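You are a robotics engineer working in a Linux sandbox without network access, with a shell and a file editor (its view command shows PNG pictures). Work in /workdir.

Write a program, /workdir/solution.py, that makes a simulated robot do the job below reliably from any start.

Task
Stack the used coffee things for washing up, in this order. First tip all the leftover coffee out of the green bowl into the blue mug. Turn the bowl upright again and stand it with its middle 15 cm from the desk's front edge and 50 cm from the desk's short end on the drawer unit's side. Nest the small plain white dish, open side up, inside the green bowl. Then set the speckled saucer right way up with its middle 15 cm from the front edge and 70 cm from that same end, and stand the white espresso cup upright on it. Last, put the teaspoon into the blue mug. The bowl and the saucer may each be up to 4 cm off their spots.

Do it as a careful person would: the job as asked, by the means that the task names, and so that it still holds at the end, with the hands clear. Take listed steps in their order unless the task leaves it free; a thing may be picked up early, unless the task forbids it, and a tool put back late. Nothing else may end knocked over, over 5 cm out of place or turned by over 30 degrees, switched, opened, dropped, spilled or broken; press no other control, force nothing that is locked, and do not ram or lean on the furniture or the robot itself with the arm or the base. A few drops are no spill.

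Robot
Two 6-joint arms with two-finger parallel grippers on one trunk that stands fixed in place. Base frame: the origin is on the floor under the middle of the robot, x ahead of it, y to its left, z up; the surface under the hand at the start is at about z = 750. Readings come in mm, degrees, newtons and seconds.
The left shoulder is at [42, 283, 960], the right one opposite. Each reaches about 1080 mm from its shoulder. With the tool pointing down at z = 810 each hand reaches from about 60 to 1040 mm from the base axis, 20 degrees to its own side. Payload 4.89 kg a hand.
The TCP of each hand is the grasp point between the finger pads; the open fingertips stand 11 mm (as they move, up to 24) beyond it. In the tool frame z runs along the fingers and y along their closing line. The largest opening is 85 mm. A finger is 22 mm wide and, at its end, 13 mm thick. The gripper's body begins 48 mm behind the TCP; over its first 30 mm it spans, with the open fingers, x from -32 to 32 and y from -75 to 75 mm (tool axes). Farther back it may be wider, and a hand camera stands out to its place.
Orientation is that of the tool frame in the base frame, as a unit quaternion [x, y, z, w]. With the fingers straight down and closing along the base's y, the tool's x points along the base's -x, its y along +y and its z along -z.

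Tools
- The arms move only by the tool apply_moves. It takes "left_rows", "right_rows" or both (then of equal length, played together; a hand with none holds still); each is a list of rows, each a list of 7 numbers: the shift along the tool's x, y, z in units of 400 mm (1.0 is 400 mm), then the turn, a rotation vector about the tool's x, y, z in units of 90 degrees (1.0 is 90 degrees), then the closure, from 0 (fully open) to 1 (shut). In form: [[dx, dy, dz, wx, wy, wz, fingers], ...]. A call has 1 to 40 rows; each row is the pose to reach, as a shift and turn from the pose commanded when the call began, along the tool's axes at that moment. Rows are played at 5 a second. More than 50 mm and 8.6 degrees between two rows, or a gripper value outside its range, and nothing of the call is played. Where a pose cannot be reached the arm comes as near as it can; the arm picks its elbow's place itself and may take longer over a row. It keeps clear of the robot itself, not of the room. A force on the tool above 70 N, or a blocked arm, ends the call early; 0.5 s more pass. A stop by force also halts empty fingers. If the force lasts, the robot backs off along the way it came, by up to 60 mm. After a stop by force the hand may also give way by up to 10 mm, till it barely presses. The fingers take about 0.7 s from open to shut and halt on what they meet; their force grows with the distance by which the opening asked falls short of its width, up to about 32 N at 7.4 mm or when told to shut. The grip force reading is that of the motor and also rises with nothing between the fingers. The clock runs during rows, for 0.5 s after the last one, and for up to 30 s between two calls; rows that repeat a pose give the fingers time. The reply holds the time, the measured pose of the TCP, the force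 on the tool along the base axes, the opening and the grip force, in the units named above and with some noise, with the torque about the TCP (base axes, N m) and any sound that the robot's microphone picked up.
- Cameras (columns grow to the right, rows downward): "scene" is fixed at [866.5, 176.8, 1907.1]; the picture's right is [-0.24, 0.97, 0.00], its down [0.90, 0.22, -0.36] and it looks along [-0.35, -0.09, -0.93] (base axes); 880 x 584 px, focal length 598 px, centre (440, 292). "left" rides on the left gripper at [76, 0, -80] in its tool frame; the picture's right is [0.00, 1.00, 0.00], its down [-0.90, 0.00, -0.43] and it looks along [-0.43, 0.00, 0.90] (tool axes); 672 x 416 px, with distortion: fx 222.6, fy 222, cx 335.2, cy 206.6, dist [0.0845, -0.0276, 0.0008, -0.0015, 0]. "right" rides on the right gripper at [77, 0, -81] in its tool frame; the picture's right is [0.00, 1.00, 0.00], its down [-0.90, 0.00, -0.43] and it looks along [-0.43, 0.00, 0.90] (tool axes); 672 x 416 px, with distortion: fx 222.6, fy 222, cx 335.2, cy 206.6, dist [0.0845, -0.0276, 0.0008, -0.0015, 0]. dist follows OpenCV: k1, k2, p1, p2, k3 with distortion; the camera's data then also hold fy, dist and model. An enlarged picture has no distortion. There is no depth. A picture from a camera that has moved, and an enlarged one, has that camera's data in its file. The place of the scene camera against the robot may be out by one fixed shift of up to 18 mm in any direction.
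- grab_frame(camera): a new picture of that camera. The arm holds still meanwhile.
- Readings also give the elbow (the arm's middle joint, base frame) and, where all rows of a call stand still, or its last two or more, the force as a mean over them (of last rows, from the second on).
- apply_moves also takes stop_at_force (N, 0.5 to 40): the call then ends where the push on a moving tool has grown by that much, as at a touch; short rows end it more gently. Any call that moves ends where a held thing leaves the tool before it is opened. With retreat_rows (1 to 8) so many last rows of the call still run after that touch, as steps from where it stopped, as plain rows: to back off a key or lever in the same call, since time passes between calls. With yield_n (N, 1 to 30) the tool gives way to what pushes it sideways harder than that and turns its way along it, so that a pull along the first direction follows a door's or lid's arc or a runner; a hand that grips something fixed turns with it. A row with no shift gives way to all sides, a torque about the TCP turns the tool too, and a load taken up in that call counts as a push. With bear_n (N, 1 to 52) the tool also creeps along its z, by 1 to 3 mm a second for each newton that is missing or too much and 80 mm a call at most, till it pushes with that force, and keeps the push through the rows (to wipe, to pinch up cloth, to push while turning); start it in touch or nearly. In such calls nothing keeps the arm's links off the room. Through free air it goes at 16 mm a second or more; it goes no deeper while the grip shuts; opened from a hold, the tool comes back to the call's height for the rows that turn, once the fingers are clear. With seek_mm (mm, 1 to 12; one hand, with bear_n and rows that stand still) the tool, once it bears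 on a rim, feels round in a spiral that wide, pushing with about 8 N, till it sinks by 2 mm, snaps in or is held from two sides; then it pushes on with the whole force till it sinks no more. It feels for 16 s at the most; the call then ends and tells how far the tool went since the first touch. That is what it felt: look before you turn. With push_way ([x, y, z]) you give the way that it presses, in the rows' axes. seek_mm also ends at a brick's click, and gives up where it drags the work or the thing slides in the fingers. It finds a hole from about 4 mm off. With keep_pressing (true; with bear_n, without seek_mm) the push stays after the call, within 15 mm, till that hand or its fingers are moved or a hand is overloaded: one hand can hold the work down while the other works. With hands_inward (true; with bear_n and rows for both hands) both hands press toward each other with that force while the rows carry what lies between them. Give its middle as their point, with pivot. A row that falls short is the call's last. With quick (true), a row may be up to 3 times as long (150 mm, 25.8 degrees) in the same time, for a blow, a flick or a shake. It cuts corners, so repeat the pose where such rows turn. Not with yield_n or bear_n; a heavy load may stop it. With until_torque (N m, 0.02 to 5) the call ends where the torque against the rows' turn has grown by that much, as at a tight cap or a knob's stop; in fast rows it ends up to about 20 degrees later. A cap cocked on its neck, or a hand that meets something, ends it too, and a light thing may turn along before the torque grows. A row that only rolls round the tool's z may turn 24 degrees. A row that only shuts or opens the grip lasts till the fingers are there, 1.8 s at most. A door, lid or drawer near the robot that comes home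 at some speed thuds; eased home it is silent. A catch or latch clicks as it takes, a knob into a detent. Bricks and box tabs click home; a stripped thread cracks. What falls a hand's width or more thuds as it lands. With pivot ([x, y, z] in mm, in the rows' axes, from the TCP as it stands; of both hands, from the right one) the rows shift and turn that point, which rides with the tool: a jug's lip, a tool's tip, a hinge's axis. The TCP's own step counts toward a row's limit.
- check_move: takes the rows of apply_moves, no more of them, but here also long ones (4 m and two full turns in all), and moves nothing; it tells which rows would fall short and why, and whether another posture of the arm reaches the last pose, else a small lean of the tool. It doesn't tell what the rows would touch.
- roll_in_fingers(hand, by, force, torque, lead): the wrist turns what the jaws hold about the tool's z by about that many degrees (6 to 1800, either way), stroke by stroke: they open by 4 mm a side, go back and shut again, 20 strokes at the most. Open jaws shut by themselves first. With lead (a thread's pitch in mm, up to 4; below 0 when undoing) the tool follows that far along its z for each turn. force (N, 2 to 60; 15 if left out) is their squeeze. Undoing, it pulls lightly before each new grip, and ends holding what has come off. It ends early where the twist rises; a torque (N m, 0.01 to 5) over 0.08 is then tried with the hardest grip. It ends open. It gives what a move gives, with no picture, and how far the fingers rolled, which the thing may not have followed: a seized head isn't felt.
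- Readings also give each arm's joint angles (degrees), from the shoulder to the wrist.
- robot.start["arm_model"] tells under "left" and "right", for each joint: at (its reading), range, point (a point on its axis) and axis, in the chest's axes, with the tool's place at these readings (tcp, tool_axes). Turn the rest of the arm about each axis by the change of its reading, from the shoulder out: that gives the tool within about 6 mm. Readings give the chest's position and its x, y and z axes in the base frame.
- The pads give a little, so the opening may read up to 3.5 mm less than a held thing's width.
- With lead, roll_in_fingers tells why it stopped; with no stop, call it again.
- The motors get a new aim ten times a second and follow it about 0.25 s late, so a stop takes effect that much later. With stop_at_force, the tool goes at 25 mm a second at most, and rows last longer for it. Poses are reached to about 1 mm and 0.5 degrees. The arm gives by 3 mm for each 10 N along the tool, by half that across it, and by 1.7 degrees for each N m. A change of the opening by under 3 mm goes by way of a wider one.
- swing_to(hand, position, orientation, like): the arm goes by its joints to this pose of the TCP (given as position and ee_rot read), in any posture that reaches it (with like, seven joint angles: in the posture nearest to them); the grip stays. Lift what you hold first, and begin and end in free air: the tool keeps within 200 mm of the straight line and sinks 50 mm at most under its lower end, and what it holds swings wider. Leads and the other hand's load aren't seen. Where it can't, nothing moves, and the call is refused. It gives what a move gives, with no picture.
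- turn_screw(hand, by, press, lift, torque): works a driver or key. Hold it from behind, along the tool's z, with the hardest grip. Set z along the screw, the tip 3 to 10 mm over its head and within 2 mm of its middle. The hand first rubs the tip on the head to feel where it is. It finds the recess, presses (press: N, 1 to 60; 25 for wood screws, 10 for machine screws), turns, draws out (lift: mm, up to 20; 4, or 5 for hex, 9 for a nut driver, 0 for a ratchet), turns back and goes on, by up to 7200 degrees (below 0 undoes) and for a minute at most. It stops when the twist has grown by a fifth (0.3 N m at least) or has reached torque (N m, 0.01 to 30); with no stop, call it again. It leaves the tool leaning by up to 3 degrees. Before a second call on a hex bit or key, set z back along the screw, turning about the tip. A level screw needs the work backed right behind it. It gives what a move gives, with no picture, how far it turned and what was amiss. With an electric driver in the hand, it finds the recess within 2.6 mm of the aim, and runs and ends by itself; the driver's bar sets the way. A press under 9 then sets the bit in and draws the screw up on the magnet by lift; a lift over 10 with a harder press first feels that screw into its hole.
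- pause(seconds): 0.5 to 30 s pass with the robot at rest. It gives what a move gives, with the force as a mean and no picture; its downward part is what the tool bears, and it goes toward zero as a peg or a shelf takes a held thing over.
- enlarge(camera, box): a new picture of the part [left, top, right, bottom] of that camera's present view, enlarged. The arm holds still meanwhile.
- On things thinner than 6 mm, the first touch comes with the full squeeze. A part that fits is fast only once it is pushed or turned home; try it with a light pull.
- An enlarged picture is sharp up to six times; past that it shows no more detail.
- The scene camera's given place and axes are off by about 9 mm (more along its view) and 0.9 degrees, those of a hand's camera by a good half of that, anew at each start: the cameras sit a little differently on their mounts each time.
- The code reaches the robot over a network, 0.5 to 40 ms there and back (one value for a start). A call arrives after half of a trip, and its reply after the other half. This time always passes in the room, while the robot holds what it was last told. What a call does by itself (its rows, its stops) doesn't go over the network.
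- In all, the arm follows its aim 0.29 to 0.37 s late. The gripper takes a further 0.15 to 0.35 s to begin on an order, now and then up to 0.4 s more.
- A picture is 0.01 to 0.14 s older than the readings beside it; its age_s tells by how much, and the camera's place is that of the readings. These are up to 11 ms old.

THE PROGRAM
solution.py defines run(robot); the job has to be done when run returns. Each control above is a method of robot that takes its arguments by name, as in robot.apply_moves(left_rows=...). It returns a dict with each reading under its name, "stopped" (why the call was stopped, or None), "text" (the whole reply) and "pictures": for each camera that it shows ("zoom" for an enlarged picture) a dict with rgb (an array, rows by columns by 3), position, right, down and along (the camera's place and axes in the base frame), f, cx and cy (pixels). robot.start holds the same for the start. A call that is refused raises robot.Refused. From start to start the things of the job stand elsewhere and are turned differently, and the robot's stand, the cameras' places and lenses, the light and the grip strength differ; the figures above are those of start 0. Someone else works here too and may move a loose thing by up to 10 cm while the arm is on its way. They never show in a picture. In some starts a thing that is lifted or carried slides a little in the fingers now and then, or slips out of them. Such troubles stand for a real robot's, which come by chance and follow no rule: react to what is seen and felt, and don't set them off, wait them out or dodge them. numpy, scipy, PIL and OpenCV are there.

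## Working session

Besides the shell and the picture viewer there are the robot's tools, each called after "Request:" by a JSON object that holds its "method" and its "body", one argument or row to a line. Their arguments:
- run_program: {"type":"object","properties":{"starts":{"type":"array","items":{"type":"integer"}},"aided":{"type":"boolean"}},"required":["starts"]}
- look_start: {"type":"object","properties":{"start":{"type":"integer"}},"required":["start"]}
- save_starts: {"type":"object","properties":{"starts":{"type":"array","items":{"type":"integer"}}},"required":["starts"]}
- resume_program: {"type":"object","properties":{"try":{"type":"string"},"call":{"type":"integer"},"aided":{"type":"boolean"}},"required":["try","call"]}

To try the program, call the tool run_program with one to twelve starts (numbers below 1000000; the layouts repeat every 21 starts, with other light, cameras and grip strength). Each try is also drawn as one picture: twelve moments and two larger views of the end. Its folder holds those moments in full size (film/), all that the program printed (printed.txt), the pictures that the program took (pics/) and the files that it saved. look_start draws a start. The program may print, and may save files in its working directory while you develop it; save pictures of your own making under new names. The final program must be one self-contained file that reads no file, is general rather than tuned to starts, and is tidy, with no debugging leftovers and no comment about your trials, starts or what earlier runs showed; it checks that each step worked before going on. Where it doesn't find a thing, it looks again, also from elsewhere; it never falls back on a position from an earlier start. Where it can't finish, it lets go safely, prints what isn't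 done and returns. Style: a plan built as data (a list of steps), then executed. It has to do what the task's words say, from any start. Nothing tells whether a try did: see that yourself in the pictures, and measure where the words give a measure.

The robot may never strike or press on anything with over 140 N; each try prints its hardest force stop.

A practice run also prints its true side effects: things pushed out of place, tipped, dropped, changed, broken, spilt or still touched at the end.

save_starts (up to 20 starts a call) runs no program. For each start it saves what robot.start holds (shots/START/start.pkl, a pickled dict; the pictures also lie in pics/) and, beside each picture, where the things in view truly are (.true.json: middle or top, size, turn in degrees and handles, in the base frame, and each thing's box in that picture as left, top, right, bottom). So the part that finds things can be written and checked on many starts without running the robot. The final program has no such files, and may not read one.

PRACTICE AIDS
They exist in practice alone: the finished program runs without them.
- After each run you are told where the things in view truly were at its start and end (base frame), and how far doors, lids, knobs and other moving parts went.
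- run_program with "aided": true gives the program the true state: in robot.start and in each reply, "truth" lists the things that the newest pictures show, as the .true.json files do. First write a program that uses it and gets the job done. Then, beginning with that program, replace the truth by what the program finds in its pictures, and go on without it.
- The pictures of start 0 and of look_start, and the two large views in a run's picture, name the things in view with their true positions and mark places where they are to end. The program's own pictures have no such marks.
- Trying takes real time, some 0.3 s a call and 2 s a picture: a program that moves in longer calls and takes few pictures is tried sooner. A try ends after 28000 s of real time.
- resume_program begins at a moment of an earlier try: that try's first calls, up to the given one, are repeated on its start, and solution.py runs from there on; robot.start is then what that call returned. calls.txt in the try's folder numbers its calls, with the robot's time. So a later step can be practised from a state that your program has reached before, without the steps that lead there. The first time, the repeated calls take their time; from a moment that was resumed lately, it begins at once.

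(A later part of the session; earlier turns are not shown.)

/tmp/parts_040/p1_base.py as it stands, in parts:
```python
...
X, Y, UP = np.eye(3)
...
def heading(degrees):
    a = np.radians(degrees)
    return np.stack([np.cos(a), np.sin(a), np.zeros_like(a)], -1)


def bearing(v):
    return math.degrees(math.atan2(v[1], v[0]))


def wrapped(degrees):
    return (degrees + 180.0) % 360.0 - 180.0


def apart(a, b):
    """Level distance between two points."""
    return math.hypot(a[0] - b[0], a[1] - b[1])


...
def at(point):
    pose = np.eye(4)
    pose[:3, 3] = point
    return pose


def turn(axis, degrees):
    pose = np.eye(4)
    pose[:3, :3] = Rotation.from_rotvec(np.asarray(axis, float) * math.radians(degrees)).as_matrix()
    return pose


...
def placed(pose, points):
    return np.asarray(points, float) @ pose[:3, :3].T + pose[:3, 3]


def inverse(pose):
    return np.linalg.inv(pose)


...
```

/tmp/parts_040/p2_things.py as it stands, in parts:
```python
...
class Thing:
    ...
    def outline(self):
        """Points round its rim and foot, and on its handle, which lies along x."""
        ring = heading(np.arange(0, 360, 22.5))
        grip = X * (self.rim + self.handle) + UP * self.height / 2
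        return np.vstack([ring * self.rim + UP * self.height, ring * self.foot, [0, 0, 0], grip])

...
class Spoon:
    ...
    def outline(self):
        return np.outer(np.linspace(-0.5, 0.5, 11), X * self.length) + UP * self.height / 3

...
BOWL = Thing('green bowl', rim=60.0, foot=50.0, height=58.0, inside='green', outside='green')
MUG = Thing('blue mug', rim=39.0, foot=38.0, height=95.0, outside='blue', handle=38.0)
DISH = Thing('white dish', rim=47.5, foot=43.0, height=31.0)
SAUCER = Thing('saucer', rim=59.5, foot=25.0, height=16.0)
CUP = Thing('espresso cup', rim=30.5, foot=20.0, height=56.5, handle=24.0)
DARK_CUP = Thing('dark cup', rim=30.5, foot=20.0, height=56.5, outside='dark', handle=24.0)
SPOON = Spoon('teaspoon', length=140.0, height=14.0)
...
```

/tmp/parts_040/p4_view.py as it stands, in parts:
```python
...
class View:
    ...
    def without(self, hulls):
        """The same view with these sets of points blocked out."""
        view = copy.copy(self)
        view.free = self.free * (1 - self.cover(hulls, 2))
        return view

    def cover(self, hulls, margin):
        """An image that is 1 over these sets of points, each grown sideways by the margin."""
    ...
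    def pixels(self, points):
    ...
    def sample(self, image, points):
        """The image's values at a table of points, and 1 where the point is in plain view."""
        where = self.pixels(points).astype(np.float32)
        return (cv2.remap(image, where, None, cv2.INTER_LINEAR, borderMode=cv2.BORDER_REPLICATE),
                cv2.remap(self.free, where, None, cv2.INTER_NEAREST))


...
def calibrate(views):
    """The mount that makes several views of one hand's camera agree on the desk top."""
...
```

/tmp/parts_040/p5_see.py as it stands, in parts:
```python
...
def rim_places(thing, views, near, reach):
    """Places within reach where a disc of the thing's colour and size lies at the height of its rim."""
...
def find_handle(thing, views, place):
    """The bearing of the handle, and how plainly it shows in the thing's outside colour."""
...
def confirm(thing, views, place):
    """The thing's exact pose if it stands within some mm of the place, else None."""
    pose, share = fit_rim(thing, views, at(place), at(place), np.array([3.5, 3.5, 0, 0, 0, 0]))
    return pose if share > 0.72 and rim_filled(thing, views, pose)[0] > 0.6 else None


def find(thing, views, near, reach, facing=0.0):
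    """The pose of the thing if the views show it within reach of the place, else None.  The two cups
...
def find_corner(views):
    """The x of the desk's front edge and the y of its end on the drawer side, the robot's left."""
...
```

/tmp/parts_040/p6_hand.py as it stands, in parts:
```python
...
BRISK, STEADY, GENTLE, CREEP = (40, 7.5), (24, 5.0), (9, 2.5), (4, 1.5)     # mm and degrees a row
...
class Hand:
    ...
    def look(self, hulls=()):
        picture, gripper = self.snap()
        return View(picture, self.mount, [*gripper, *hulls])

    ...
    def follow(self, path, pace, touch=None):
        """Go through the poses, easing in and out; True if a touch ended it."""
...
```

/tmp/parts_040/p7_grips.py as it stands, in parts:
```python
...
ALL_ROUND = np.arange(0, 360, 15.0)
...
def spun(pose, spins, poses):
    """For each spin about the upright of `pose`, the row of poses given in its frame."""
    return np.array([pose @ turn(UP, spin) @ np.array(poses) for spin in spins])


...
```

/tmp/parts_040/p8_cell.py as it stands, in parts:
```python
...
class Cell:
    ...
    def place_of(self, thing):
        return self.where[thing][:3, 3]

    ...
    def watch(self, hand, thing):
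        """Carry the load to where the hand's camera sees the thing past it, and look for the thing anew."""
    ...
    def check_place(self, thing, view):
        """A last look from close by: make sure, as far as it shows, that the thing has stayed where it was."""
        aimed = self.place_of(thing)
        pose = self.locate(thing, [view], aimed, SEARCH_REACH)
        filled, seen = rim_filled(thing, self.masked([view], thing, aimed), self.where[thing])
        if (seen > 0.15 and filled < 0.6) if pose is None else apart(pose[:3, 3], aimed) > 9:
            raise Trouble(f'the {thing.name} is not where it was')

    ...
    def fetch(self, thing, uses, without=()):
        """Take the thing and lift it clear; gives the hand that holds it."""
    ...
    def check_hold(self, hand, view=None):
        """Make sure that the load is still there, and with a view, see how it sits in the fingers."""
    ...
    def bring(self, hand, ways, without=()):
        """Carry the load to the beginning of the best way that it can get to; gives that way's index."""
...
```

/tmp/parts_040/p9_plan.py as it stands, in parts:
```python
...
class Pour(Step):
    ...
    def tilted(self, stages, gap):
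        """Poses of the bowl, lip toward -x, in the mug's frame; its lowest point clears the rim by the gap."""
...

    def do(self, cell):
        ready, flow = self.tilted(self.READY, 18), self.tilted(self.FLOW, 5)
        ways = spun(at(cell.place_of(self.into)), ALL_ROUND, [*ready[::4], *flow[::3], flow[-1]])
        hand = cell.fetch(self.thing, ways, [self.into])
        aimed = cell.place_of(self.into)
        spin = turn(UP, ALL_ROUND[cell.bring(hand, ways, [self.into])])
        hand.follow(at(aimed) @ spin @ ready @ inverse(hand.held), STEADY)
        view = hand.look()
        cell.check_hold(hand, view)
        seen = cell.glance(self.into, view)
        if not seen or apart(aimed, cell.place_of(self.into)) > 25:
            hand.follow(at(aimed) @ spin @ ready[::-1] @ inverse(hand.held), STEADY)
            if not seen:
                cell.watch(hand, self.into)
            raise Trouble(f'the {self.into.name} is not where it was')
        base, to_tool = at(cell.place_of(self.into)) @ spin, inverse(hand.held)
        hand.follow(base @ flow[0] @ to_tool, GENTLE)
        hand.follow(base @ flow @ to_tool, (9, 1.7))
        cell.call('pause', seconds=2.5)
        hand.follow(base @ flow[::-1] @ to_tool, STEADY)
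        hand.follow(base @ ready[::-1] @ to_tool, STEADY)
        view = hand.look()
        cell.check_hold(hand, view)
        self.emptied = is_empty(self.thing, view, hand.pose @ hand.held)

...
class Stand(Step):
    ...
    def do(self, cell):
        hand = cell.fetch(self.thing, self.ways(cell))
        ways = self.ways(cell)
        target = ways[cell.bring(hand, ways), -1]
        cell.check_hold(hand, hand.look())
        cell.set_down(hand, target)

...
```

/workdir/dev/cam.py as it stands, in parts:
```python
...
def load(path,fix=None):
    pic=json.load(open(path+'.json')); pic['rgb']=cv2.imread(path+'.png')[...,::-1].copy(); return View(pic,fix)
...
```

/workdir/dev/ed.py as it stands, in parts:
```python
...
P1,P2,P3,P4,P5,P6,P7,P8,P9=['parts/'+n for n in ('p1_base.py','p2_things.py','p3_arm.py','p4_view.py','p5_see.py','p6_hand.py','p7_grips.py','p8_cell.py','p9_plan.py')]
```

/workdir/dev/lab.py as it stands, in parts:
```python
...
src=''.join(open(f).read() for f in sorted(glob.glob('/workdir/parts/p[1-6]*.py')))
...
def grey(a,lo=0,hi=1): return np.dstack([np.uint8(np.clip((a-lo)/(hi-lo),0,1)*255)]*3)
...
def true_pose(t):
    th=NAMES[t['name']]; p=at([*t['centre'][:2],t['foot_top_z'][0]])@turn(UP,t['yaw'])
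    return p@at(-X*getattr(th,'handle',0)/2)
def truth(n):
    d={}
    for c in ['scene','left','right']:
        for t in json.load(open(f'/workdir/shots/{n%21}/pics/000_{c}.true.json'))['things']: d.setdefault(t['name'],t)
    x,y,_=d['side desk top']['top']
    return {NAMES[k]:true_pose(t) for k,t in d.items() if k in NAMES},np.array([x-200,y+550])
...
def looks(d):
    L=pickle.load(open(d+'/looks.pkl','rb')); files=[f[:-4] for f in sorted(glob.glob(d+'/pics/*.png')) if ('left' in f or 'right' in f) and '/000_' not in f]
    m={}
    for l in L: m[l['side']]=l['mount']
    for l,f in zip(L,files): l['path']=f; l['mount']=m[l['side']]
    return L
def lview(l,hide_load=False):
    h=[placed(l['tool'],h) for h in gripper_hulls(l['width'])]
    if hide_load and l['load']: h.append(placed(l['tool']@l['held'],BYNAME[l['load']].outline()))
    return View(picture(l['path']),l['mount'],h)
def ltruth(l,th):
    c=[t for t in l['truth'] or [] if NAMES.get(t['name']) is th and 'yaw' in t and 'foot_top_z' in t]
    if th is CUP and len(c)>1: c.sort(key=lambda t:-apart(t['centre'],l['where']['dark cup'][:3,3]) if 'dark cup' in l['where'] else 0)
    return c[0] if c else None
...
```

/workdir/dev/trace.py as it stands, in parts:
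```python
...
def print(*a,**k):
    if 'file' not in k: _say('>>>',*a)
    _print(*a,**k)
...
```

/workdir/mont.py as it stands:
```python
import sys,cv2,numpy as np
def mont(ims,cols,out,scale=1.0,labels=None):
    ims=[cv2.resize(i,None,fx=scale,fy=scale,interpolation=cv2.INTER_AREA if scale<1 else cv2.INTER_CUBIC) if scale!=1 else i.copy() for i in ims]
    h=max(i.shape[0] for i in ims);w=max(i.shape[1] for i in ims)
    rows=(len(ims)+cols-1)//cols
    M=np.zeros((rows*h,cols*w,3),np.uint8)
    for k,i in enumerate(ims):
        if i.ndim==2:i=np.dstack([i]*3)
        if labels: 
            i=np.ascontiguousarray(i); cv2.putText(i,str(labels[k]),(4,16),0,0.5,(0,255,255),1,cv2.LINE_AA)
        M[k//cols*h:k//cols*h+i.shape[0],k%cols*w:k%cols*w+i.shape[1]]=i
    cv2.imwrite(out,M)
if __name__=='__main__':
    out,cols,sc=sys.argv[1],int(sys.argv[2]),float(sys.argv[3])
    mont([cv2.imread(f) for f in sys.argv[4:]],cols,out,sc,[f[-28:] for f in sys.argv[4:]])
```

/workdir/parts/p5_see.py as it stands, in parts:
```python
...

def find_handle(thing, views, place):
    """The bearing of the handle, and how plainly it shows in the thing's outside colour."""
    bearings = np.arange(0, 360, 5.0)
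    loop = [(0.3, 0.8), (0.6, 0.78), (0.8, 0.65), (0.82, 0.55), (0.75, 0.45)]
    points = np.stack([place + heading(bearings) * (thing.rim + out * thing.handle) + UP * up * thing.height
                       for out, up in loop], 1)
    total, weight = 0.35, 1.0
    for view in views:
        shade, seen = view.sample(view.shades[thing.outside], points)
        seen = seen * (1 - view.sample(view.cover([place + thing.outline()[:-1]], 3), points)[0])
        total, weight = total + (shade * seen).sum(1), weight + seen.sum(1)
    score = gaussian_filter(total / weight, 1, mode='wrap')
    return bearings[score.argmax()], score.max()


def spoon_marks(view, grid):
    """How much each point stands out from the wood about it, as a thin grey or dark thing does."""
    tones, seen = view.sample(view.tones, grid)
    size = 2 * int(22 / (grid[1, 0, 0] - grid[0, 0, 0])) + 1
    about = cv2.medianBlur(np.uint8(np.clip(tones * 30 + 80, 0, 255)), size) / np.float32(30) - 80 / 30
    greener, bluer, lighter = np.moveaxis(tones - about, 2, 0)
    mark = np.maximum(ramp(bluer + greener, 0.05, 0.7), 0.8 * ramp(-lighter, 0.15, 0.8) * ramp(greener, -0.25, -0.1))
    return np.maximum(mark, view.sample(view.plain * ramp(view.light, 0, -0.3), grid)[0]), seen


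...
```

View /workdir/v/a.png

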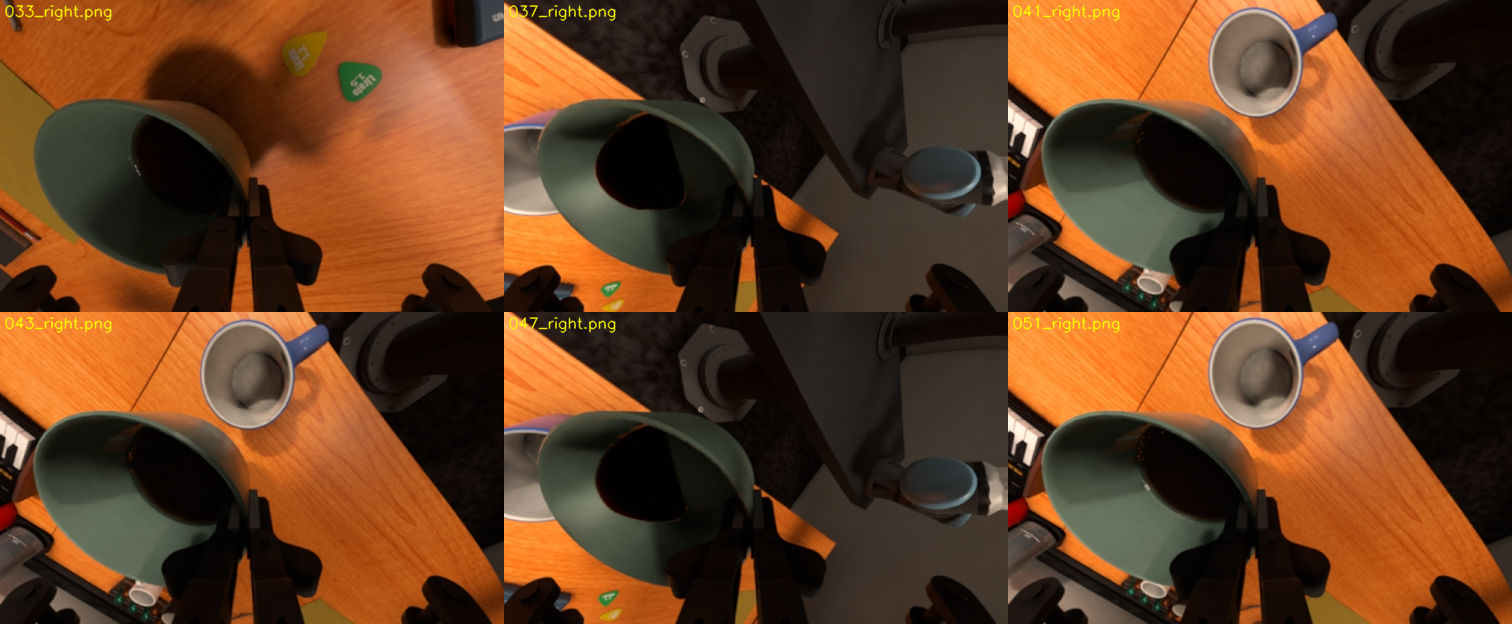

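```bash
cd /workdir; cp -r parts /tmp/parts_042; cat > /tmp/e.py <<'E'
exec(open('/workdir/dev/ed.py').read())
s=open(P9).read()
a=s.index("    def do(self, cell):\n        ready, flow")
b=s.index("        hand.follow(base @ flow[0] @ to_tool, GENTLE)")
s=s[:a]+'''    def do(self, cell):
        ready, flow = self.tilted(self.READY, 18), self.tilted(self.FLOW, 5)
        ways = spun(np.eye(4), ALL_ROUND, [*ready[::4], *flow[::3], flow[-1]])
        hand = cell.fetch(self.thing, at(cell.place_of(self.into)) @ ways, [self.into])
        cell.watch(hand, self.into)
        base = at(cell.place_of(self.into))
        base = base @ turn(UP, ALL_ROUND[cell.bring(hand, base @ ways, [self.into])])
        hand.follow(base @ ready @ inverse(hand.held), STEADY)
        view = hand.look()
        cell.check_hold(hand, view)
        to_tool = inverse(hand.held)
        try:
            cell.check_place(self.into, view)
        except Trouble:
            hand.follow(base @ ready[::-1] @ to_tool, STEADY)
            raise
'''+s[b:]
open(P9,'w').write(s)
E
python /tmp/e.py; sed -n 20,75p parts/p9_plan.py; cat dev/t49.py; cat dev/t48.py; cat build.sh
```

```text
@dataclass(eq=False)
class Pour(Step):
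    """Tip all that is in the bowl into the mug; the bowl stays in the hand, upright again."""
    emptied: bool = False

    # The bowl's tilt, and how far its lip is then past the mug's middle.  Coffee that runs
    # slowly creeps back along the outside, so the lip begins well over the middle.
    READY = [(0, -45), (20, -35), (40, -20)]
    FLOW = [(50, 14), (60, 15), (72, 10), (85, 5), (108, 0)]

    def __str__(self):
        return f'tip the coffee out of the {self.thing.name} into the {self.into.name}'

    def tilted(self, stages, gap):
        """Poses of the bowl, lip toward -x, in the mug's frame; its lowest point clears the rim by the gap."""
        tilts, reaches = np.transpose(stages)
        poses = []
        for tilt in np.linspace(tilts[0], tilts[-1], int(np.ptp(tilts) / 5) + 1):
            pose = (at(-X * np.interp(tilt, tilts, reaches)) @ turn(Y, -tilt)
                    @ at(X * self.thing.rim - UP * self.thing.height))
            poses.append(raised(pose, self.into.height + gap - placed(pose, self.thing.outline())[:, 2].min()))
        return np.array(poses)

    def do(self, cell):
        ready, flow = self.tilted(self.READY, 18), self.tilted(self.FLOW, 5)
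        ways = spun(np.eye(4), ALL_ROUND, [*ready[::4], *flow[::3], flow[-1]])
        hand = cell.fetch(self.thing, at(cell.place_of(self.into)) @ ways, [self.into])
        cell.watch(hand, self.into)
        base = at(cell.place_of(self.into))
        base = base @ turn(UP, ALL_ROUND[cell.bring(hand, base @ ways, [self.into])])
        hand.follow(base @ ready @ inverse(hand.held), STEADY)
        view = hand.look()
        cell.check_hold(hand, view)
        to_tool = inverse(hand.held)
        try:
            cell.check_place(self.into, view)
        except Trouble:
            hand.follow(base @ ready[::-1] @ to_tool, STEADY)
            raise
        hand.follow(base @ flow[0] @ to_tool, GENTLE)
        hand.follow(base @ flow @ to_tool, (9, 1.7))
        cell.call('pause', seconds=2.5)
        hand.follow(base @ flow[::-1] @ to_tool, STEADY)
        hand.follow(base @ ready[::-1] @ to_tool, STEADY)
        view = hand.look()
        cell.check_hold(hand, view)
        self.emptied = is_empty(self.thing, view, hand.pose @ hand.held)

    def holds(self, cell):
        return self.emptied


@dataclass(eq=False)
class Stand(Step):
    """Stand a thing upright on a spot of the desk, or just beside it if something is in the way."""
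    depth: float = 0.0
exec(open('/workdir/dev/lab.py').read())
d='runs/041_start422'; fs=sorted(f[:-4] for f in glob.glob(d+'/pics/*.png') if '/000' not in f)
vs=[]
for side,ff in (('right',fs[1:4]),('left',fs[4:7])):
    m=calibrate([view(f) for f in ff]); vs+=[view(f,m) for f in ff]
c=find_corner(vs[3:]); mid=np.array([c[0]+380,c[1]-720,750]); W={}
for th in (BOWL,MUG,DISH,SAUCER,CUP,DARK_CUP):
    ws=[v.without([placed(p,t.outline()) for t,p in W.items()]) for v in vs]
    p=find(th,ws,mid,430); print(th.name,None if p is None else p[:3,3].round())
    if th is CUP:
        for pl,s in rim_places(th,ws,mid,430):
            q,share=fit_rim(CUP,ws,at(pl),at(pl),np.array([3.5,3.5,0,0,0,0])); print('  ',pl,s,share,find_handle(CUP,ws,q[:3,3]))
    if p is not None: W[th]=p
exec(open('/workdir/dev/lab.py').read())
exec(compile(''.join(open(f).read() for f in sorted(glob.glob('/workdir/parts/p[7-9]*.py'))),'job','exec'))
P=PLAN[0]; ready=P.tilted(P.READY,18)
for d in sorted(glob.glob('runs/03[89]_*')+glob.glob('runs/040*')):
    L=looks(d); ls=[l for l in L if l['load']=='green bowl' and tilt_of(l['tool']@l['held'])>30]
    l=ls[0]; mug=l['where']['blue mug']; b=l['tool']@l['held']; base=b@inverse(ready[-1]); out=[]
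    for k in (0,4,-1):
        tool=base@ready[k]@inverse(l['held']); v=lview(l); v.pose=tool@inverse(l['tool'])@v.pose; v.eye=v.pose[:3,3]
        v=v.without([placed(base@ready[k],BOWL.outline())]); out.append(rim_filled(MUG,[v],mug)[1])
    v=lview(l).without([placed(b,BOWL.outline())]); p,share=fit_rim(MUG,[v],mug,mug,np.array([3.5,3.5,0,0,0,0])); t=ltruth(l,MUG)
    print(d[5:],np.round(out,2),'share %.2f'%share,'err now',t and (p-true_pose(t))[:2,3].round(1),'survey',t and (mug-true_pose(t))[:2,3].round(1))
#!/bin/sh
cd /workdir; cat parts/p*.py > solution.py
for f in "$@"; do cat dev/$f.py >> solution.py; done
python -c "import ast;ast.parse(open('solution.py').read())"
```

```bash
cd /workdir; cat > dev/t51.py <<'E'
exec(open('/workdir/dev/lab.py').read())
from multiprocessing import Pool
def one(d):
    cv2.setNumThreads(1)
    fs=sorted(f[:-4] for f in glob.glob(d+'/pics/*.png') if '/000' not in f and 'scene' not in f)
    cache=d+'/m2.pkl'
    if not os.path.exists(cache):
        pickle.dump([calibrate([view(f) for f in ff]) for ff in (fs[1:4],fs[4:7])],open(cache,'wb'))
    ms=pickle.load(open(cache,'rb'))
    vs=[view(f,m) for m,ff in zip(ms,(fs[1:4],fs[4:7])) for f in ff]
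    c=find_corner(vs[3:]); mid=np.array([c[0]+380,c[1]-720,750]); W={}
    for th in (BOWL,MUG,DISH,SAUCER):
        ws=[v.without([placed(p,t.outline()) for t,p in W.items()]) for v in vs]
        p=find(th,ws,mid,430)
        if p is not None: W[th]=p
    ws=[v.without([placed(p,t.outline()) for t,p in W.items()]) for v in vs]
    T,_=truth(int(d.split('start')[1])); out=d[5:]+' '+str(len(W))
    for pl,s in rim_places(CUP,ws,mid,430):
        q=confirm(CUP,ws,pl) if s>0.25 else None
        if q is None: continue
        q=q[:3,3]
        out+=' | %s s%.2f w%.2f d%.2f'%('WHITE' if apart(q,T[CUP][:3,3])<15 else 'other',s,find_handle(CUP,ws,q)[1],find_handle(DARK_CUP,ws,q)[1])
    return out
ds=sorted(glob.glob('runs/03[89]_*')+glob.glob('runs/04[012]*'))
with Pool(os.cpu_count()) as P:
    for r in P.imap(one,ds): print(r)
E
nproc; time python dev/t51.py
```

```text
2
038_start210 4 | other s0.82 w0.23 d0.30 | WHITE s0.53 w0.75 d0.81
038_start211 4 | other s0.85 w0.28 d0.48 | WHITE s0.58 w0.74 d0.07
038_start213 4 | other s0.83 w0.28 d0.47 | WHITE s0.55 w0.83 d0.16
038_start214 4 | other s0.79 w0.33 d0.49 | WHITE s0.49 w0.88 d0.14
038_start220 4 | other s0.82 w0.25 d0.39 | WHITE s0.56 w0.85 d0.14
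038_start221 4 | other s0.85 w0.24 d0.39 | WHITE s0.58 w0.82 d0.17
038_start223 4 | other s0.84 w0.27 d0.43 | WHITE s0.58 w0.85 d0.15
038_start225 4 | other s0.84 w0.27 d0.42 | WHITE s0.59 w0.83 d0.15
038_start229 4 | other s0.83 w0.27 d0.38 | WHITE s0.57 w0.85 d0.13
038_start230 4 | other s0.83 w0.28 d0.44 | WHITE s0.55 w0.84 d0.16
039_start223 4 | other s0.84 w0.27 d0.44 | WHITE s0.58 w0.86 d0.15
039_start230 4 | other s0.84 w0.30 d0.47 | WHITE s0.54 w0.85 d0.15
039_start301 4 | other s0.82 w0.22 d0.36 | WHITE s0.50 w0.91 d0.13
039_start302 4 | other s0.83 w0.30 d0.44 | WHITE s0.56 w0.82 d0.16
039_start303 4 | other s0.84 w0.25 d0.43 | WHITE s0.55 w0.86 d0.09 | other s0.37 w0.41 d0.64
039_start304 4 | other s0.76 w0.26 d0.42 | WHITE s0.53 w0.85 d0.14
039_start305 4 | other s0.84 w0.20 d0.39 | WHITE s0.59 w0.73 d0.07
039_start306 4 | other s0.79 w0.29 d0.40 | WHITE s0.54 w0.85 d0.14
040_start223 4 | other s0.84 w0.27 d0.44 | WHITE s0.58 w0.84 d0.16
040_start230 4 | other s0.84 w0.29 d0.45 | WHITE s0.54 w0.86 d0.14
040_start307 4 | other s0.80 w0.24 d0.39 | WHITE s0.55 w0.82 d0.14
040_start308 4 | other s0.83 w0.30 d0.44 | WHITE s0.57 w0.81 d0.16
040_start309 4 | other s0.77 w0.23 d0.29 | WHITE s0.54 w0.84 d0.10
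040_start310 4 | other s0.79 w0.27 d0.42 | WHITE s0.55 w0.86 d0.18
040_start311 4 | other s0.84 w0.24 d0.39 | WHITE s0.46 w0.90 d0.66
040_start312 4 | other s0.79 w0.24 d0.39 | WHITE s0.55 w0.88 d0.11
040_start313 4 | other s0.79 w0.30 d0.42 | WHITE s0.51 w0.86 d0.13
040_start314 4 | other s0.81 w0.27 d0.36 | WHITE s0.52 w0.86 d0.18
041_start420 4 | other s0.81 w0.29 d0.41 | WHITE s0.51 w0.80 d0.85
041_start421 4 | other s0.83 w0.20 d0.36 | WHITE s0.58 w0.83 d0.12
041_start422 4 | other s0.80 w0.18 d0.33 | WHITE s0.55 w0.32 d0.32
041_start423 4 | other s0.82 w0.24 d0.42 | WHITE s0.58 w0.84 d0.12 | other s0.37 w0.73 d0.71
041_start424 4 | other s0.81 w0.27 d0.44 | WHITE s0.54 w0.86 d0.18
041_start425 4 | other s0.84 w0.25 d0.37 | WHITE s0.59 w0.81 d0.14
041_start426 4 | other s0.82 w0.24 d0.38 | WHITE s0.58 w0.88 d0.15
041_start427 4 | other s0.86 w0.22 d0.34 | WHITE s0.58 w0.85 d0.18
041_start428 4 | other s0.81 w0.22 d0.39 | WHITE s0.59 w0.86 d0.11
041_start429 4 | other s0.83 w0.25 d0.39 | WHITE s0.53 w0.90 d0.22
042_start430 4 | other s0.78 w0.21 d0.35 | WHITE s0.52 w0.84 d0.22 | other s0.35 w0.47 d0.57
042_start431 4 | other s0.82 w0.24 d0.44 | WHITE s0.55 w0.85 d0.17
042_start432 4 | other s0.79 w0.23 d0.41 | WHITE s0.55 w0.85 d0.14
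042_start433 4 | other s0.86 w0.26 d0.42 | WHITE s0.54 w0.87 d0.07
042_start434 4 | other s0.83 w0.30 d0.48 | WHITE s0.58 w0.84 d0.14
042_start435 4 | other s0.84 w0.26 d0.41 | WHITE s0.59 w0.87 d0.14
042_start436 4 | other s0.84 w0.31 d0.47 | WHITE s0.57 w0.83 d0.15
042_start437 4 | other s0.83 w0.20 d0.37 | WHITE s0.48 w0.90 d0.72
042_start438 4 | other s0.84 w0.27 d0.45 | WHITE s0.60 w0.83 d0.07
042_start439 4 | other s0.83 w0.29 d0.46 | WHITE s0.58 w0.84 d0.17
042_start440 4 | other s0.85 w0.27 d0.41 | WHITE s0.57 w0.86 d0.15
real	7m18.971s
user	13m0.774s
sys	1m4.405s
```

```bash
cd /workdir; cat > dev/t52.py <<'E'
exec(open('/workdir/dev/lab.py').read())
ims=[]
for d,which in (('runs/041_start422',1),('runs/041_start423',2),('runs/042_start430',2)):
    fs=sorted(f[:-4] for f in glob.glob(d+'/pics/*.png') if '/000' not in f and 'scene' not in f)
    ms=pickle.load(open(d+'/m2.pkl','rb'))
    vs=[view(f,m) for m,ff in zip(ms,(fs[1:4],fs[4:7])) for f in ff]
    c=find_corner(vs[3:]); mid=np.array([c[0]+380,c[1]-720,750]); W={}
    for th in (BOWL,MUG,DISH,SAUCER):
        ws=[v.without([placed(p,t.outline()) for t,p in W.items()]) for v in vs]
        p=find(th,ws,mid,430)
        if p is not None: W[th]=p
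    ws=[v.without([placed(p,t.outline()) for t,p in W.items()]) for v in vs]
    pl=rim_places(CUP,ws,mid,430)[which][0]; q=confirm(CUP,ws,pl); print(d,q[:3,3],{t.name:p[:2,3].round() for t,p in W.items()})
    for v in ws:
        im=v.rgb[...,::-1].copy(); im[v.free==0,0]=np.minimum(im[v.free==0,0],150)+100
        u=v.pixels(q[:3,3]+UP*40); M=np.float32([[2.5,0,120-2.5*u[0]],[0,2.5,120-2.5*u[1]]])
        im=cv2.warpAffine(im,M,(240,240))
        for p in v.pixels(placed(q,CUP.outline()[:16])): cv2.circle(im,tuple(np.int32(M@[*p,1])),1,(0,255,255),-1)
        ims.append(im)
mont(ims,6,'v/a.png',1)
E
python dev/t52.py
```

```text
runs/041_start422 [ 977.88494294 -203.68287412  750.        ] {'green bowl': array([698., -47.]), 'blue mug': array([ 487., -371.]), 'white dish': array([931., 159.]), 'saucer': array([ 844., -126.])}
runs/041_start423 [1013.08399227 -377.51271408  750.        ] {'green bowl': array([647.,   3.]), 'blue mug': array([ 419., -322.]), 'white dish': array([955.,  94.]), 'saucer': array([796., -76.])}
runs/042_start430 [1012.15600645 -312.35513295  750.        ] {'green bowl': array([671., 105.]), 'blue mug': array([ 447., -138.]), 'white dish': array([882., 261.]), 'saucer': array([795., -24.])}
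```

View /workdir/v/a.png

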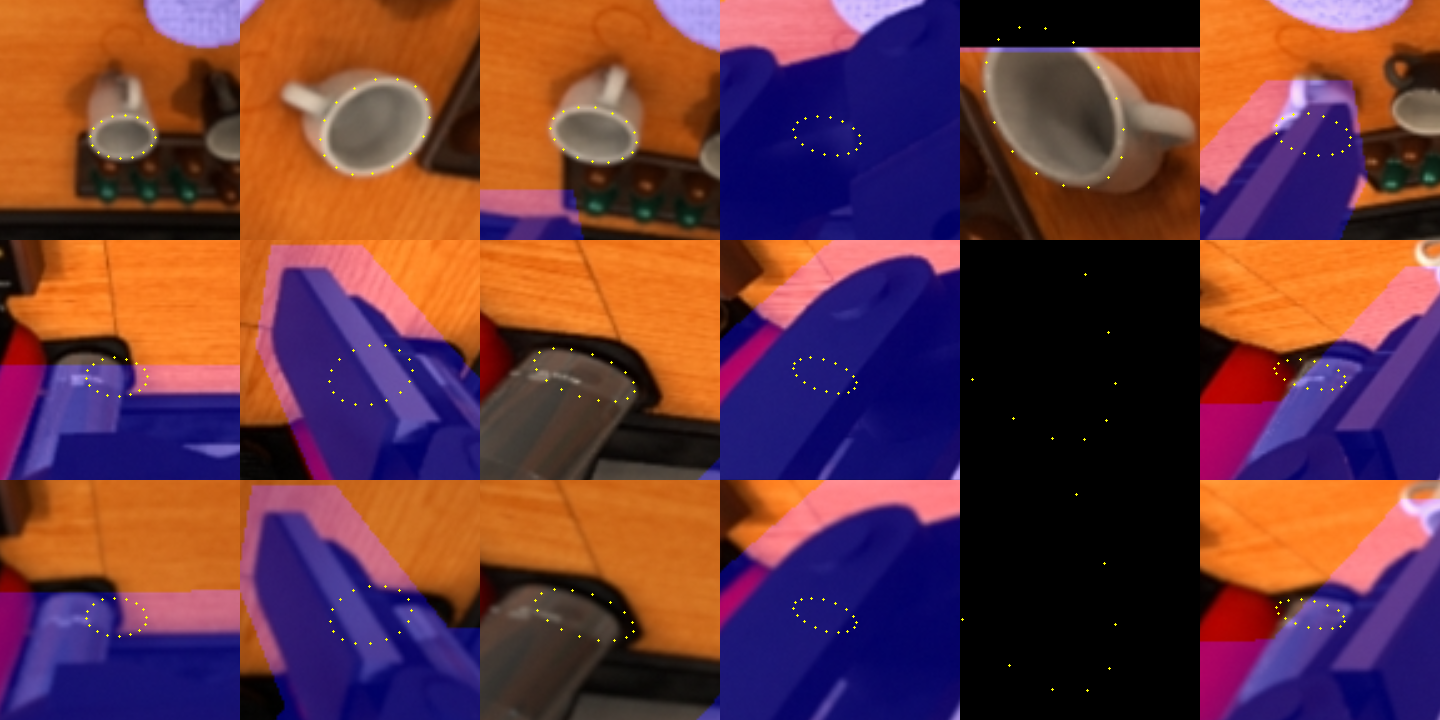

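```bash
cd /workdir; cat > dev/t53.py <<'E'
exec(open('/workdir/dev/lab.py').read())
ims=[]
d='runs/041_start422'
fs=sorted(f[:-4] for f in glob.glob(d+'/pics/*.png') if '/000' not in f and 'scene' not in f)
ms=pickle.load(open(d+'/m2.pkl','rb')); print(np.round(ms,2))
vs=[view(f,m) for m,ff in zip(ms,(fs[1:4],fs[4:7])) for f in ff]
T,_=truth(422); print(T[CUP][:3,3],bearing(T[CUP][:3,0]))
for place in (np.array([977.9,-203.7,750]),T[CUP][:3,3]):
    print(find_handle(CUP,vs,place),[find_handle(CUP,[v],place) for v in vs])
place=np.array([977.9,-203.7,750])
loop = [(0.3, 0.8), (0.6, 0.78), (0.8, 0.65), (0.82, 0.55), (0.75, 0.45)]
pts=np.array([place+heading(bearing(T[CUP][:3,0]))*(CUP.rim+o*CUP.handle)+UP*u*CUP.height for o,u in loop])
for key in ('rgb','white'):
  for v in vs:
    im=v.rgb[...,::-1].copy() if key=='rgb' else grey(v.shades['white'])
    u=v.pixels(place+UP*40); M=np.float32([[2.5,0,120-2.5*u[0]],[0,2.5,120-2.5*u[1]]])
    im=cv2.warpAffine(im,M,(240,240))
    for p in v.pixels(pts): cv2.circle(im,tuple(np.int32(M@[*p,1])),1,(0,0,255),-1)
    ims.append(im)
mont(ims,6,'v/a.png',1)
E
python dev/t53.py
```

```text
[[-0.81  0.08  7.91  0.06 -0.15 -0.12]
 [ 0.19  5.25 -2.22  0.12  0.08 -0.5 ]]
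[ 979.73777121 -204.49494029  750.        ] 168.0
(np.float64(170.0), np.float32(0.31620616)) [(np.float64(325.0), np.float32(0.4256292)), (np.float64(170.0), np.float32(0.34489983)), (np.float64(35.0), np.float32(0.42418596)), (np.float64(0.0), np.float32(0.35)), (np.float64(170.0), np.float32(0.43690065)), (np.float64(225.0), np.float32(0.35))]
(np.float64(170.0), np.float32(0.53433704)) [(np.float64(325.0), np.float32(0.41874734)), (np.float64(170.0), np.float32(0.565337)), (np.float64(35.0), np.float32(0.40116864)), (np.float64(0.0), np.float32(0.35)), (np.float64(170.0), np.float32(0.63887143)), (np.float64(225.0), np.float32(0.35))]
```

View /workdir/v/a.png

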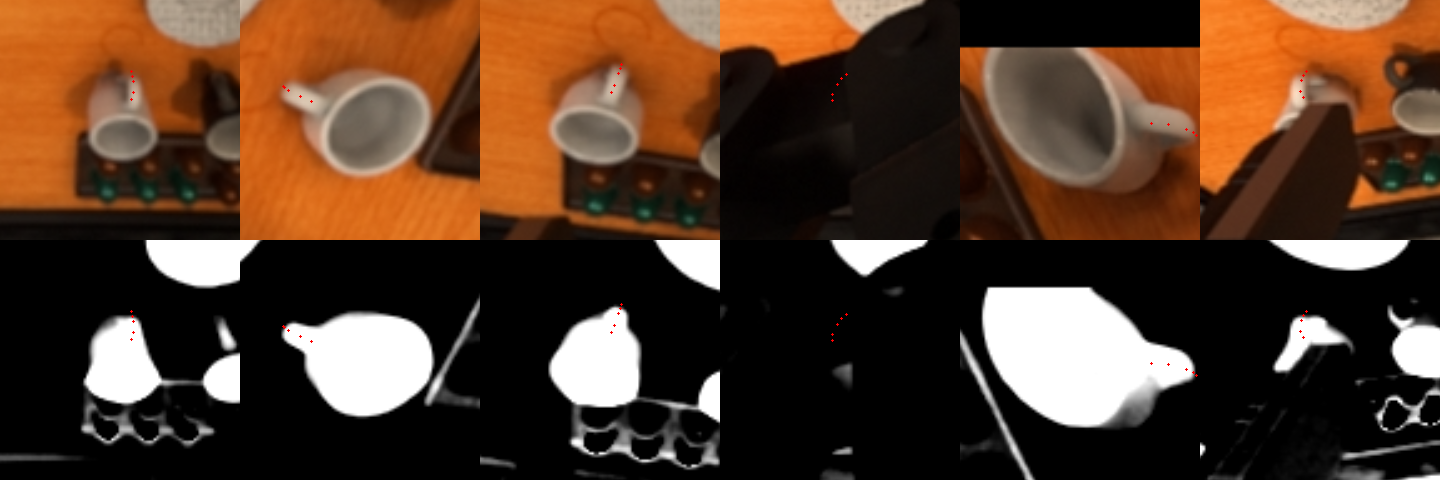

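```bash
cd /workdir; cat > dev/t54.py <<'E'
exec(open('/workdir/dev/lab.py').read())
ds=sorted(glob.glob('runs/04[12]*'))
ims=[]
acc={CUP:[0,0],MUG:[0,0]}
for d in ds:
    fs=sorted(f[:-4] for f in glob.glob(d+'/pics/*.png') if '/000' not in f and 'scene' not in f)
    ms=pickle.load(open(d+'/m2.pkl','rb'))
    vs=[view(f,m) for m,ff in zip(ms,(fs[1:4],fs[4:7])) for f in ff]
    T,_=truth(int(d.split('start')[1]))
    for th in (CUP,MUG):
        o,u=np.meshgrid(np.linspace(-0.3,1.3,33),np.linspace(1.1,0,45))
        pts=placed(T[th],np.dstack([th.rim+o*th.handle,0*o,u*th.height]))
        for v in vs:
            s,seen=v.sample(v.shades[th.outside],pts); seen=seen*(1-v.sample(v.cover([placed(T[th],th.outline()[:-1])],3),pts)[0])
            acc[th][0]+=s*seen; acc[th][1]+=seen
for th in (CUP,MUG):
    a=acc[th][0]/np.maximum(acc[th][1],1); print(th.name)
    print('     ',' '.join('%4.1f'%x for x in np.linspace(-0.3,1.3,33)[6::2]))
    for i in range(4,38,2): print('%.2f '%np.linspace(1.1,0,45)[i],' '.join('%4.0f'%(100*x) for x in a[i,6::2]))
E
python dev/t54.py
```

```text
espresso cup
       0.0  0.1  0.2  0.3  0.4  0.5  0.6  0.7  0.8  0.9  1.0  1.1  1.2  1.3
1.00     0   98   89   81   79   71   59   44   22    9    7    7    7    6
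0.95     0  100  100   99   99   98   91   77   56   28   15   10    7    6
0.90     0  100  100  100  100  100  100   96   81   54   24   15    8    3
0.85     0  100  100  100  100  100  100  100   96   74   37   19   10    2
0.80    15  100  100   99   99   99  100  100  100   89   48   21    8    1
0.75    31  100   96   87   86   91   96  100  100   97   56   20    6    2
0.70   100   96   74   55   56   72   85   96  100   97   61   15    3    2
0.65    98   80   47   33   38   56   77   92   99   96   53    9    1    0
0.60    93   63   38   30   40   58   79   93   98   86   33    5    1    1
0.55    90   61   43   45   57   76   90   96   91   61   16    4    1    1
0.50    94   75   67   75   87   95   97   90   68   31    9    3    1    1
0.45    99   95   94   97   99   97   89   69   37   14    5    2    0    1
0.40   100  100  100   99   96   86   67   39   17    7    4    1    0    0
0.35   100  100   99   95   82   61   38   17    7    4    2    0    0    0
0.30   100   98   91   72   51   32   16    5    4    3    1    0    0    0
0.25    92   81   58   38   25   13    4    2    2    1    1    0    0    0
0.20    65   43   26   17    9    2    0    1    0    0    0    0    0    0
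blue mug
       0.0  0.1  0.2  0.3  0.4  0.5  0.6  0.7  0.8  0.9  1.0  1.1  1.2  1.3
1.00     0   71   74   68   61   55   39   20   12    4    3    3    3    0
0.95     0   81   81   89   85   75   56   37   14    8    3    3    1    0
0.90     0  100  100  100  100   99   86   61   24   13    3    3    0    0
0.85     0  100  100  100  100  100  100   88   50   22    4    2    2    0
0.80     0   99  100   90   80   88   99  100   83   31   10    4    3    0
0.75     0   90   72   70   70   71   72   84   98   53   14    7    4    2
0.70     0   36   61   62   64   65   68   72   81   68   15    5    3    2
0.65     0   29   58   55   59   63   64   69   71   67    9    8    2    0
0.60     0   31   54   52   57   59   58   67   68   67   16    1    4    4
0.55     0   31   49   50   55   56   58   64   73   63   22    3    0    2
0.50     0   31   48   47   55   55   58   69   78   54   23    5    0    0
0.45     0   31   43   45   52   57   63   82   74   44   23   10    2    0
0.40     0   34   45   43   53   66   83   86   60   41   25   13    3    0
0.35     0   30   45   49   66   92   90   68   47   36   23   11    3    1
0.30     0   63   66   81   98   95   69   50   39   31   18    7    5    2
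0.25     0   98  100   99   96   69   48   39   31   24   15    7    6    2
0.20     0  100  100   92   66   43   40   30   25   20   14    9    6    3
```

```bash
cd /workdir; cat > dev/t55.py <<'E'
exec(open('/workdir/dev/lab.py').read())
import inspect
code=src[src.index('def find_handle'):src.index('def spoon_marks')]
OLD='[(0.3, 0.8), (0.6, 0.78), (0.8, 0.65), (0.82, 0.55), (0.75, 0.45)]'
F={}
for k,l in dict(old=OLD,new='[(0.3, 0.87), (0.55, 0.85), (0.72, 0.78), (0.78, 0.66), (0.68, 0.55)]',
   top='[(0.3, 0.87), (0.45, 0.86), (0.6, 0.84), (0.72, 0.78), (0.78, 0.68)]').items():
    g=dict(globals()); exec(code.replace(OLD,l),g); F[k]=g['find_handle']
rng=np.random.default_rng(0)
R={k:{n:[] for n in ('white','whiteang','darkw','dark','mug','mugang','hover','hoverang','hoverdarkw')} for k in F}
for d in sorted(glob.glob('runs/03[89]_*')+glob.glob('runs/04[012]*')):
    fs=sorted(f[:-4] for f in glob.glob(d+'/pics/*.png') if '/000' not in f and 'scene' not in f)
    ms=pickle.load(open(d+'/m2.pkl','rb'))
    vs=[view(f,m) for m,ff in zip(ms,(fs[1:4],fs[4:7])) for f in ff]
    T,c=truth(int(d.split('start')[1]))
    dk=rim_places(CUP,[v.without([placed(p,t.outline()) for t,p in T.items() if t is not SPOON]) for v in vs],np.array([c[0]+570,c[1]-830,750]),120)[0][0]
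    dk=confirm(CUP,vs,dk)[:3,3]
    hv=[]
    if os.path.exists(d+'/looks.pkl'):
        for l in looks(d)[7:]:
            if not l['load'] and apart(l['tool'][:3,3],T[CUP][:3,3])<80 and 850<l['tool'][2,3]<930:
                t=ltruth(l,CUP)
                if t and apart(true_pose(t)[:3,3],T[CUP][:3,3])<5: hv.append(lview(l))
    for _ in range(3):
        e=np.r_[rng.normal(size=2)*1.5,0]
        for k,f in F.items():
            r=R[k]
            a,s=f(CUP,vs,T[CUP][:3,3]+e); r['white'].append(s); r['whiteang'].append(abs(wrapped(a-bearing(T[CUP][:3,0]))))
            a,s=f(MUG,vs,T[MUG][:3,3]+e); r['mug'].append(s); r['mugang'].append(abs(wrapped(a-bearing(T[MUG][:3,0]))))
            r['darkw'].append(f(CUP,vs,dk+e)[1]); r['dark'].append(f(DARK_CUP,vs,dk+e)[1])
            for v in hv:
                a,s=f(CUP,[v],T[CUP][:3,3]+e); r['hover'].append(s); r['hoverang'].append(abs(wrapped(a-bearing(T[CUP][:3,0]))) if s>0.47 else 0); r['hoverdarkw'].append(f(CUP,[v],dk+e)[1])
for k in F:
    print(k)
    for n,x in R[k].items(): print('  ',n,len(x),np.quantile(x,[0,0.05,0.5,0.95,1]).round(2))
E
time python dev/t55.py
```

```text
old
   white 147 [0.47 0.63 0.81 0.89 0.91]
   whiteang 147 [  0.   0.   5.  10. 156.]
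   darkw 147 [0.14 0.18 0.25 0.41 0.85]
   dark 147 [0.15 0.25 0.37 0.59 0.96]
   mug 147 [0.35 0.42 0.61 0.74 0.77]
   mugang 147 [ 0.   0.   2.   6.7 87. ]
   hover 90 [0.35 0.35 0.39 0.8  0.81]
   hoverang 90 [  0.   0.   0.  11. 130.]
   hoverdarkw 90 [0.27 0.31 0.73 0.76 0.8 ]
new
   white 147 [0.78 0.83 0.9  0.93 0.94]
   whiteang 147 [0. 0. 0. 5. 7.]
   darkw 147 [0.23 0.29 0.45 0.59 0.89]
   dark 147 [0.18 0.44 0.62 0.72 0.94]
   mug 147 [0.35 0.52 0.66 0.77 0.81]
   mugang 147 [0. 0. 1. 4. 8.]
   hover 90 [0.35 0.35 0.59 0.8  0.81]
   hoverang 90 [  0.   0.   0. 140. 140.]
   hoverdarkw 90 [0.31 0.35 0.58 0.73 0.74]
top
   white 147 [0.77 0.84 0.92 0.94 0.95]
   whiteang 147 [0. 0. 0. 5. 7.]
   darkw 147 [0.33 0.39 0.53 0.63 0.9 ]
   dark 147 [0.23 0.54 0.69 0.78 0.96]
   mug 147 [0.35 0.61 0.72 0.79 0.81]
   mugang 147 [0.  0.  2.  5.7 8. ]
   hover 90 [0.35 0.35 0.58 0.82 0.85]
   hoverang 90 [  0.   0.   0. 140. 145.]
   hoverdarkw 90 [0.37 0.41 0.55 0.68 0.74]
real	1m0.423s
user	1m12.985s
sys	0m0.567s
```

```bash
cd /workdir; cat > dev/t56.py <<'E'
exec(open('/workdir/dev/lab.py').read())
ims=[]
for d in sorted(glob.glob('runs/04[12]*')):
    fs=sorted(f[:-4] for f in glob.glob(d+'/pics/*.png') if '/000' not in f and 'scene' not in f)
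    ms=pickle.load(open(d+'/m2.pkl','rb'))
    vs=[view(f,m) for m,ff in zip(ms,(fs[1:4],fs[4:7])) for f in ff]
    T,c=truth(int(d.split('start')[1]))
    dk=rim_places(CUP,[v.without([placed(p,t.outline()) for t,p in T.items() if t is not SPOON]) for v in vs],np.array([c[0]+570,c[1]-830,750]),120)[0][0]
    dk=confirm(CUP,vs,dk)[:3,3]
    print(d,(dk[0]-c[0]).round(),(c[1]-dk[1]).round(),'white',(T[CUP][0,3]-c[0]).round(),(c[1]-T[CUP][1,3]).round(),np.round(find_handle(CUP,vs,dk),2),np.round(find_handle(DARK_CUP,vs,dk),2))
    if len(ims)<18 and d[-1] in '025':
      for v in (vs[0],vs[1],vs[2]):
        u=v.pixels(dk+UP*40); M=np.float32([[2.5,0,120-2.5*u[0]],[0,2.5,120-2.5*u[1]]])
        ims.append(cv2.warpAffine(v.rgb[...,::-1].copy(),M,(240,240))); ims.append(cv2.warpAffine(grey(v.shades['white']),M,(240,240)))
mont(ims,6,'v/a.png',1)
E
python dev/t56.py
```

```text
runs/041_start420 576.0 698.0 white 586.0 813.0 [200.     0.29] [200.    0.4]
runs/041_start421 576.0 698.0 white 568.0 791.0 [2.0e+02 1.9e-01] [200.     0.31]
runs/041_start422 575.0 698.0 white 580.0 804.0 [2.0e+02 1.9e-01] [200.     0.32]
runs/041_start423 576.0 698.0 white 568.0 791.0 [200.     0.24] [200.     0.37]
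runs/041_start424 577.0 697.0 white 568.0 791.0 [200.     0.26] [200.     0.41]
runs/041_start425 577.0 697.0 white 568.0 791.0 [200.     0.26] [200.     0.37]
runs/041_start426 575.0 698.0 white 568.0 791.0 [200.     0.23] [200.     0.37]
runs/041_start427 576.0 809.0 white 576.0 810.0 [20.    0.85] [30.    0.17]
runs/041_start428 576.0 697.0 white 568.0 791.0 [200.     0.22] [200.     0.38]
runs/041_start429 576.0 697.0 white 566.0 805.0 [200.     0.23] [200.     0.36]
runs/042_start430 576.0 697.0 white 568.0 791.0 [200.    0.2] [200.     0.33]
runs/042_start431 575.0 697.0 white 568.0 791.0 [200.     0.23] [200.     0.41]
runs/042_start432 575.0 698.0 white 568.0 791.0 [200.     0.22] [200.     0.39]
runs/042_start433 577.0 698.0 white 568.0 791.0 [200.     0.24] [200.     0.39]
runs/042_start434 575.0 698.0 white 568.0 791.0 [200.     0.28] [200.     0.43]
runs/042_start435 577.0 697.0 white 568.0 791.0 [200.     0.25] [200.     0.38]
runs/042_start436 575.0 697.0 white 568.0 791.0 [200.     0.29] [200.     0.45]
runs/042_start437 576.0 698.0 white 592.0 802.0 [2.0e+02 1.9e-01] [200.     0.35]
runs/042_start438 576.0 698.0 white 568.0 791.0 [200.     0.26] [200.     0.42]
runs/042_start439 575.0 697.0 white 568.0 791.0 [200.     0.28] [200.     0.42]
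runs/042_start440 576.0 699.0 white 568.0 791.0 [200.     0.27] [200.    0.4]
```

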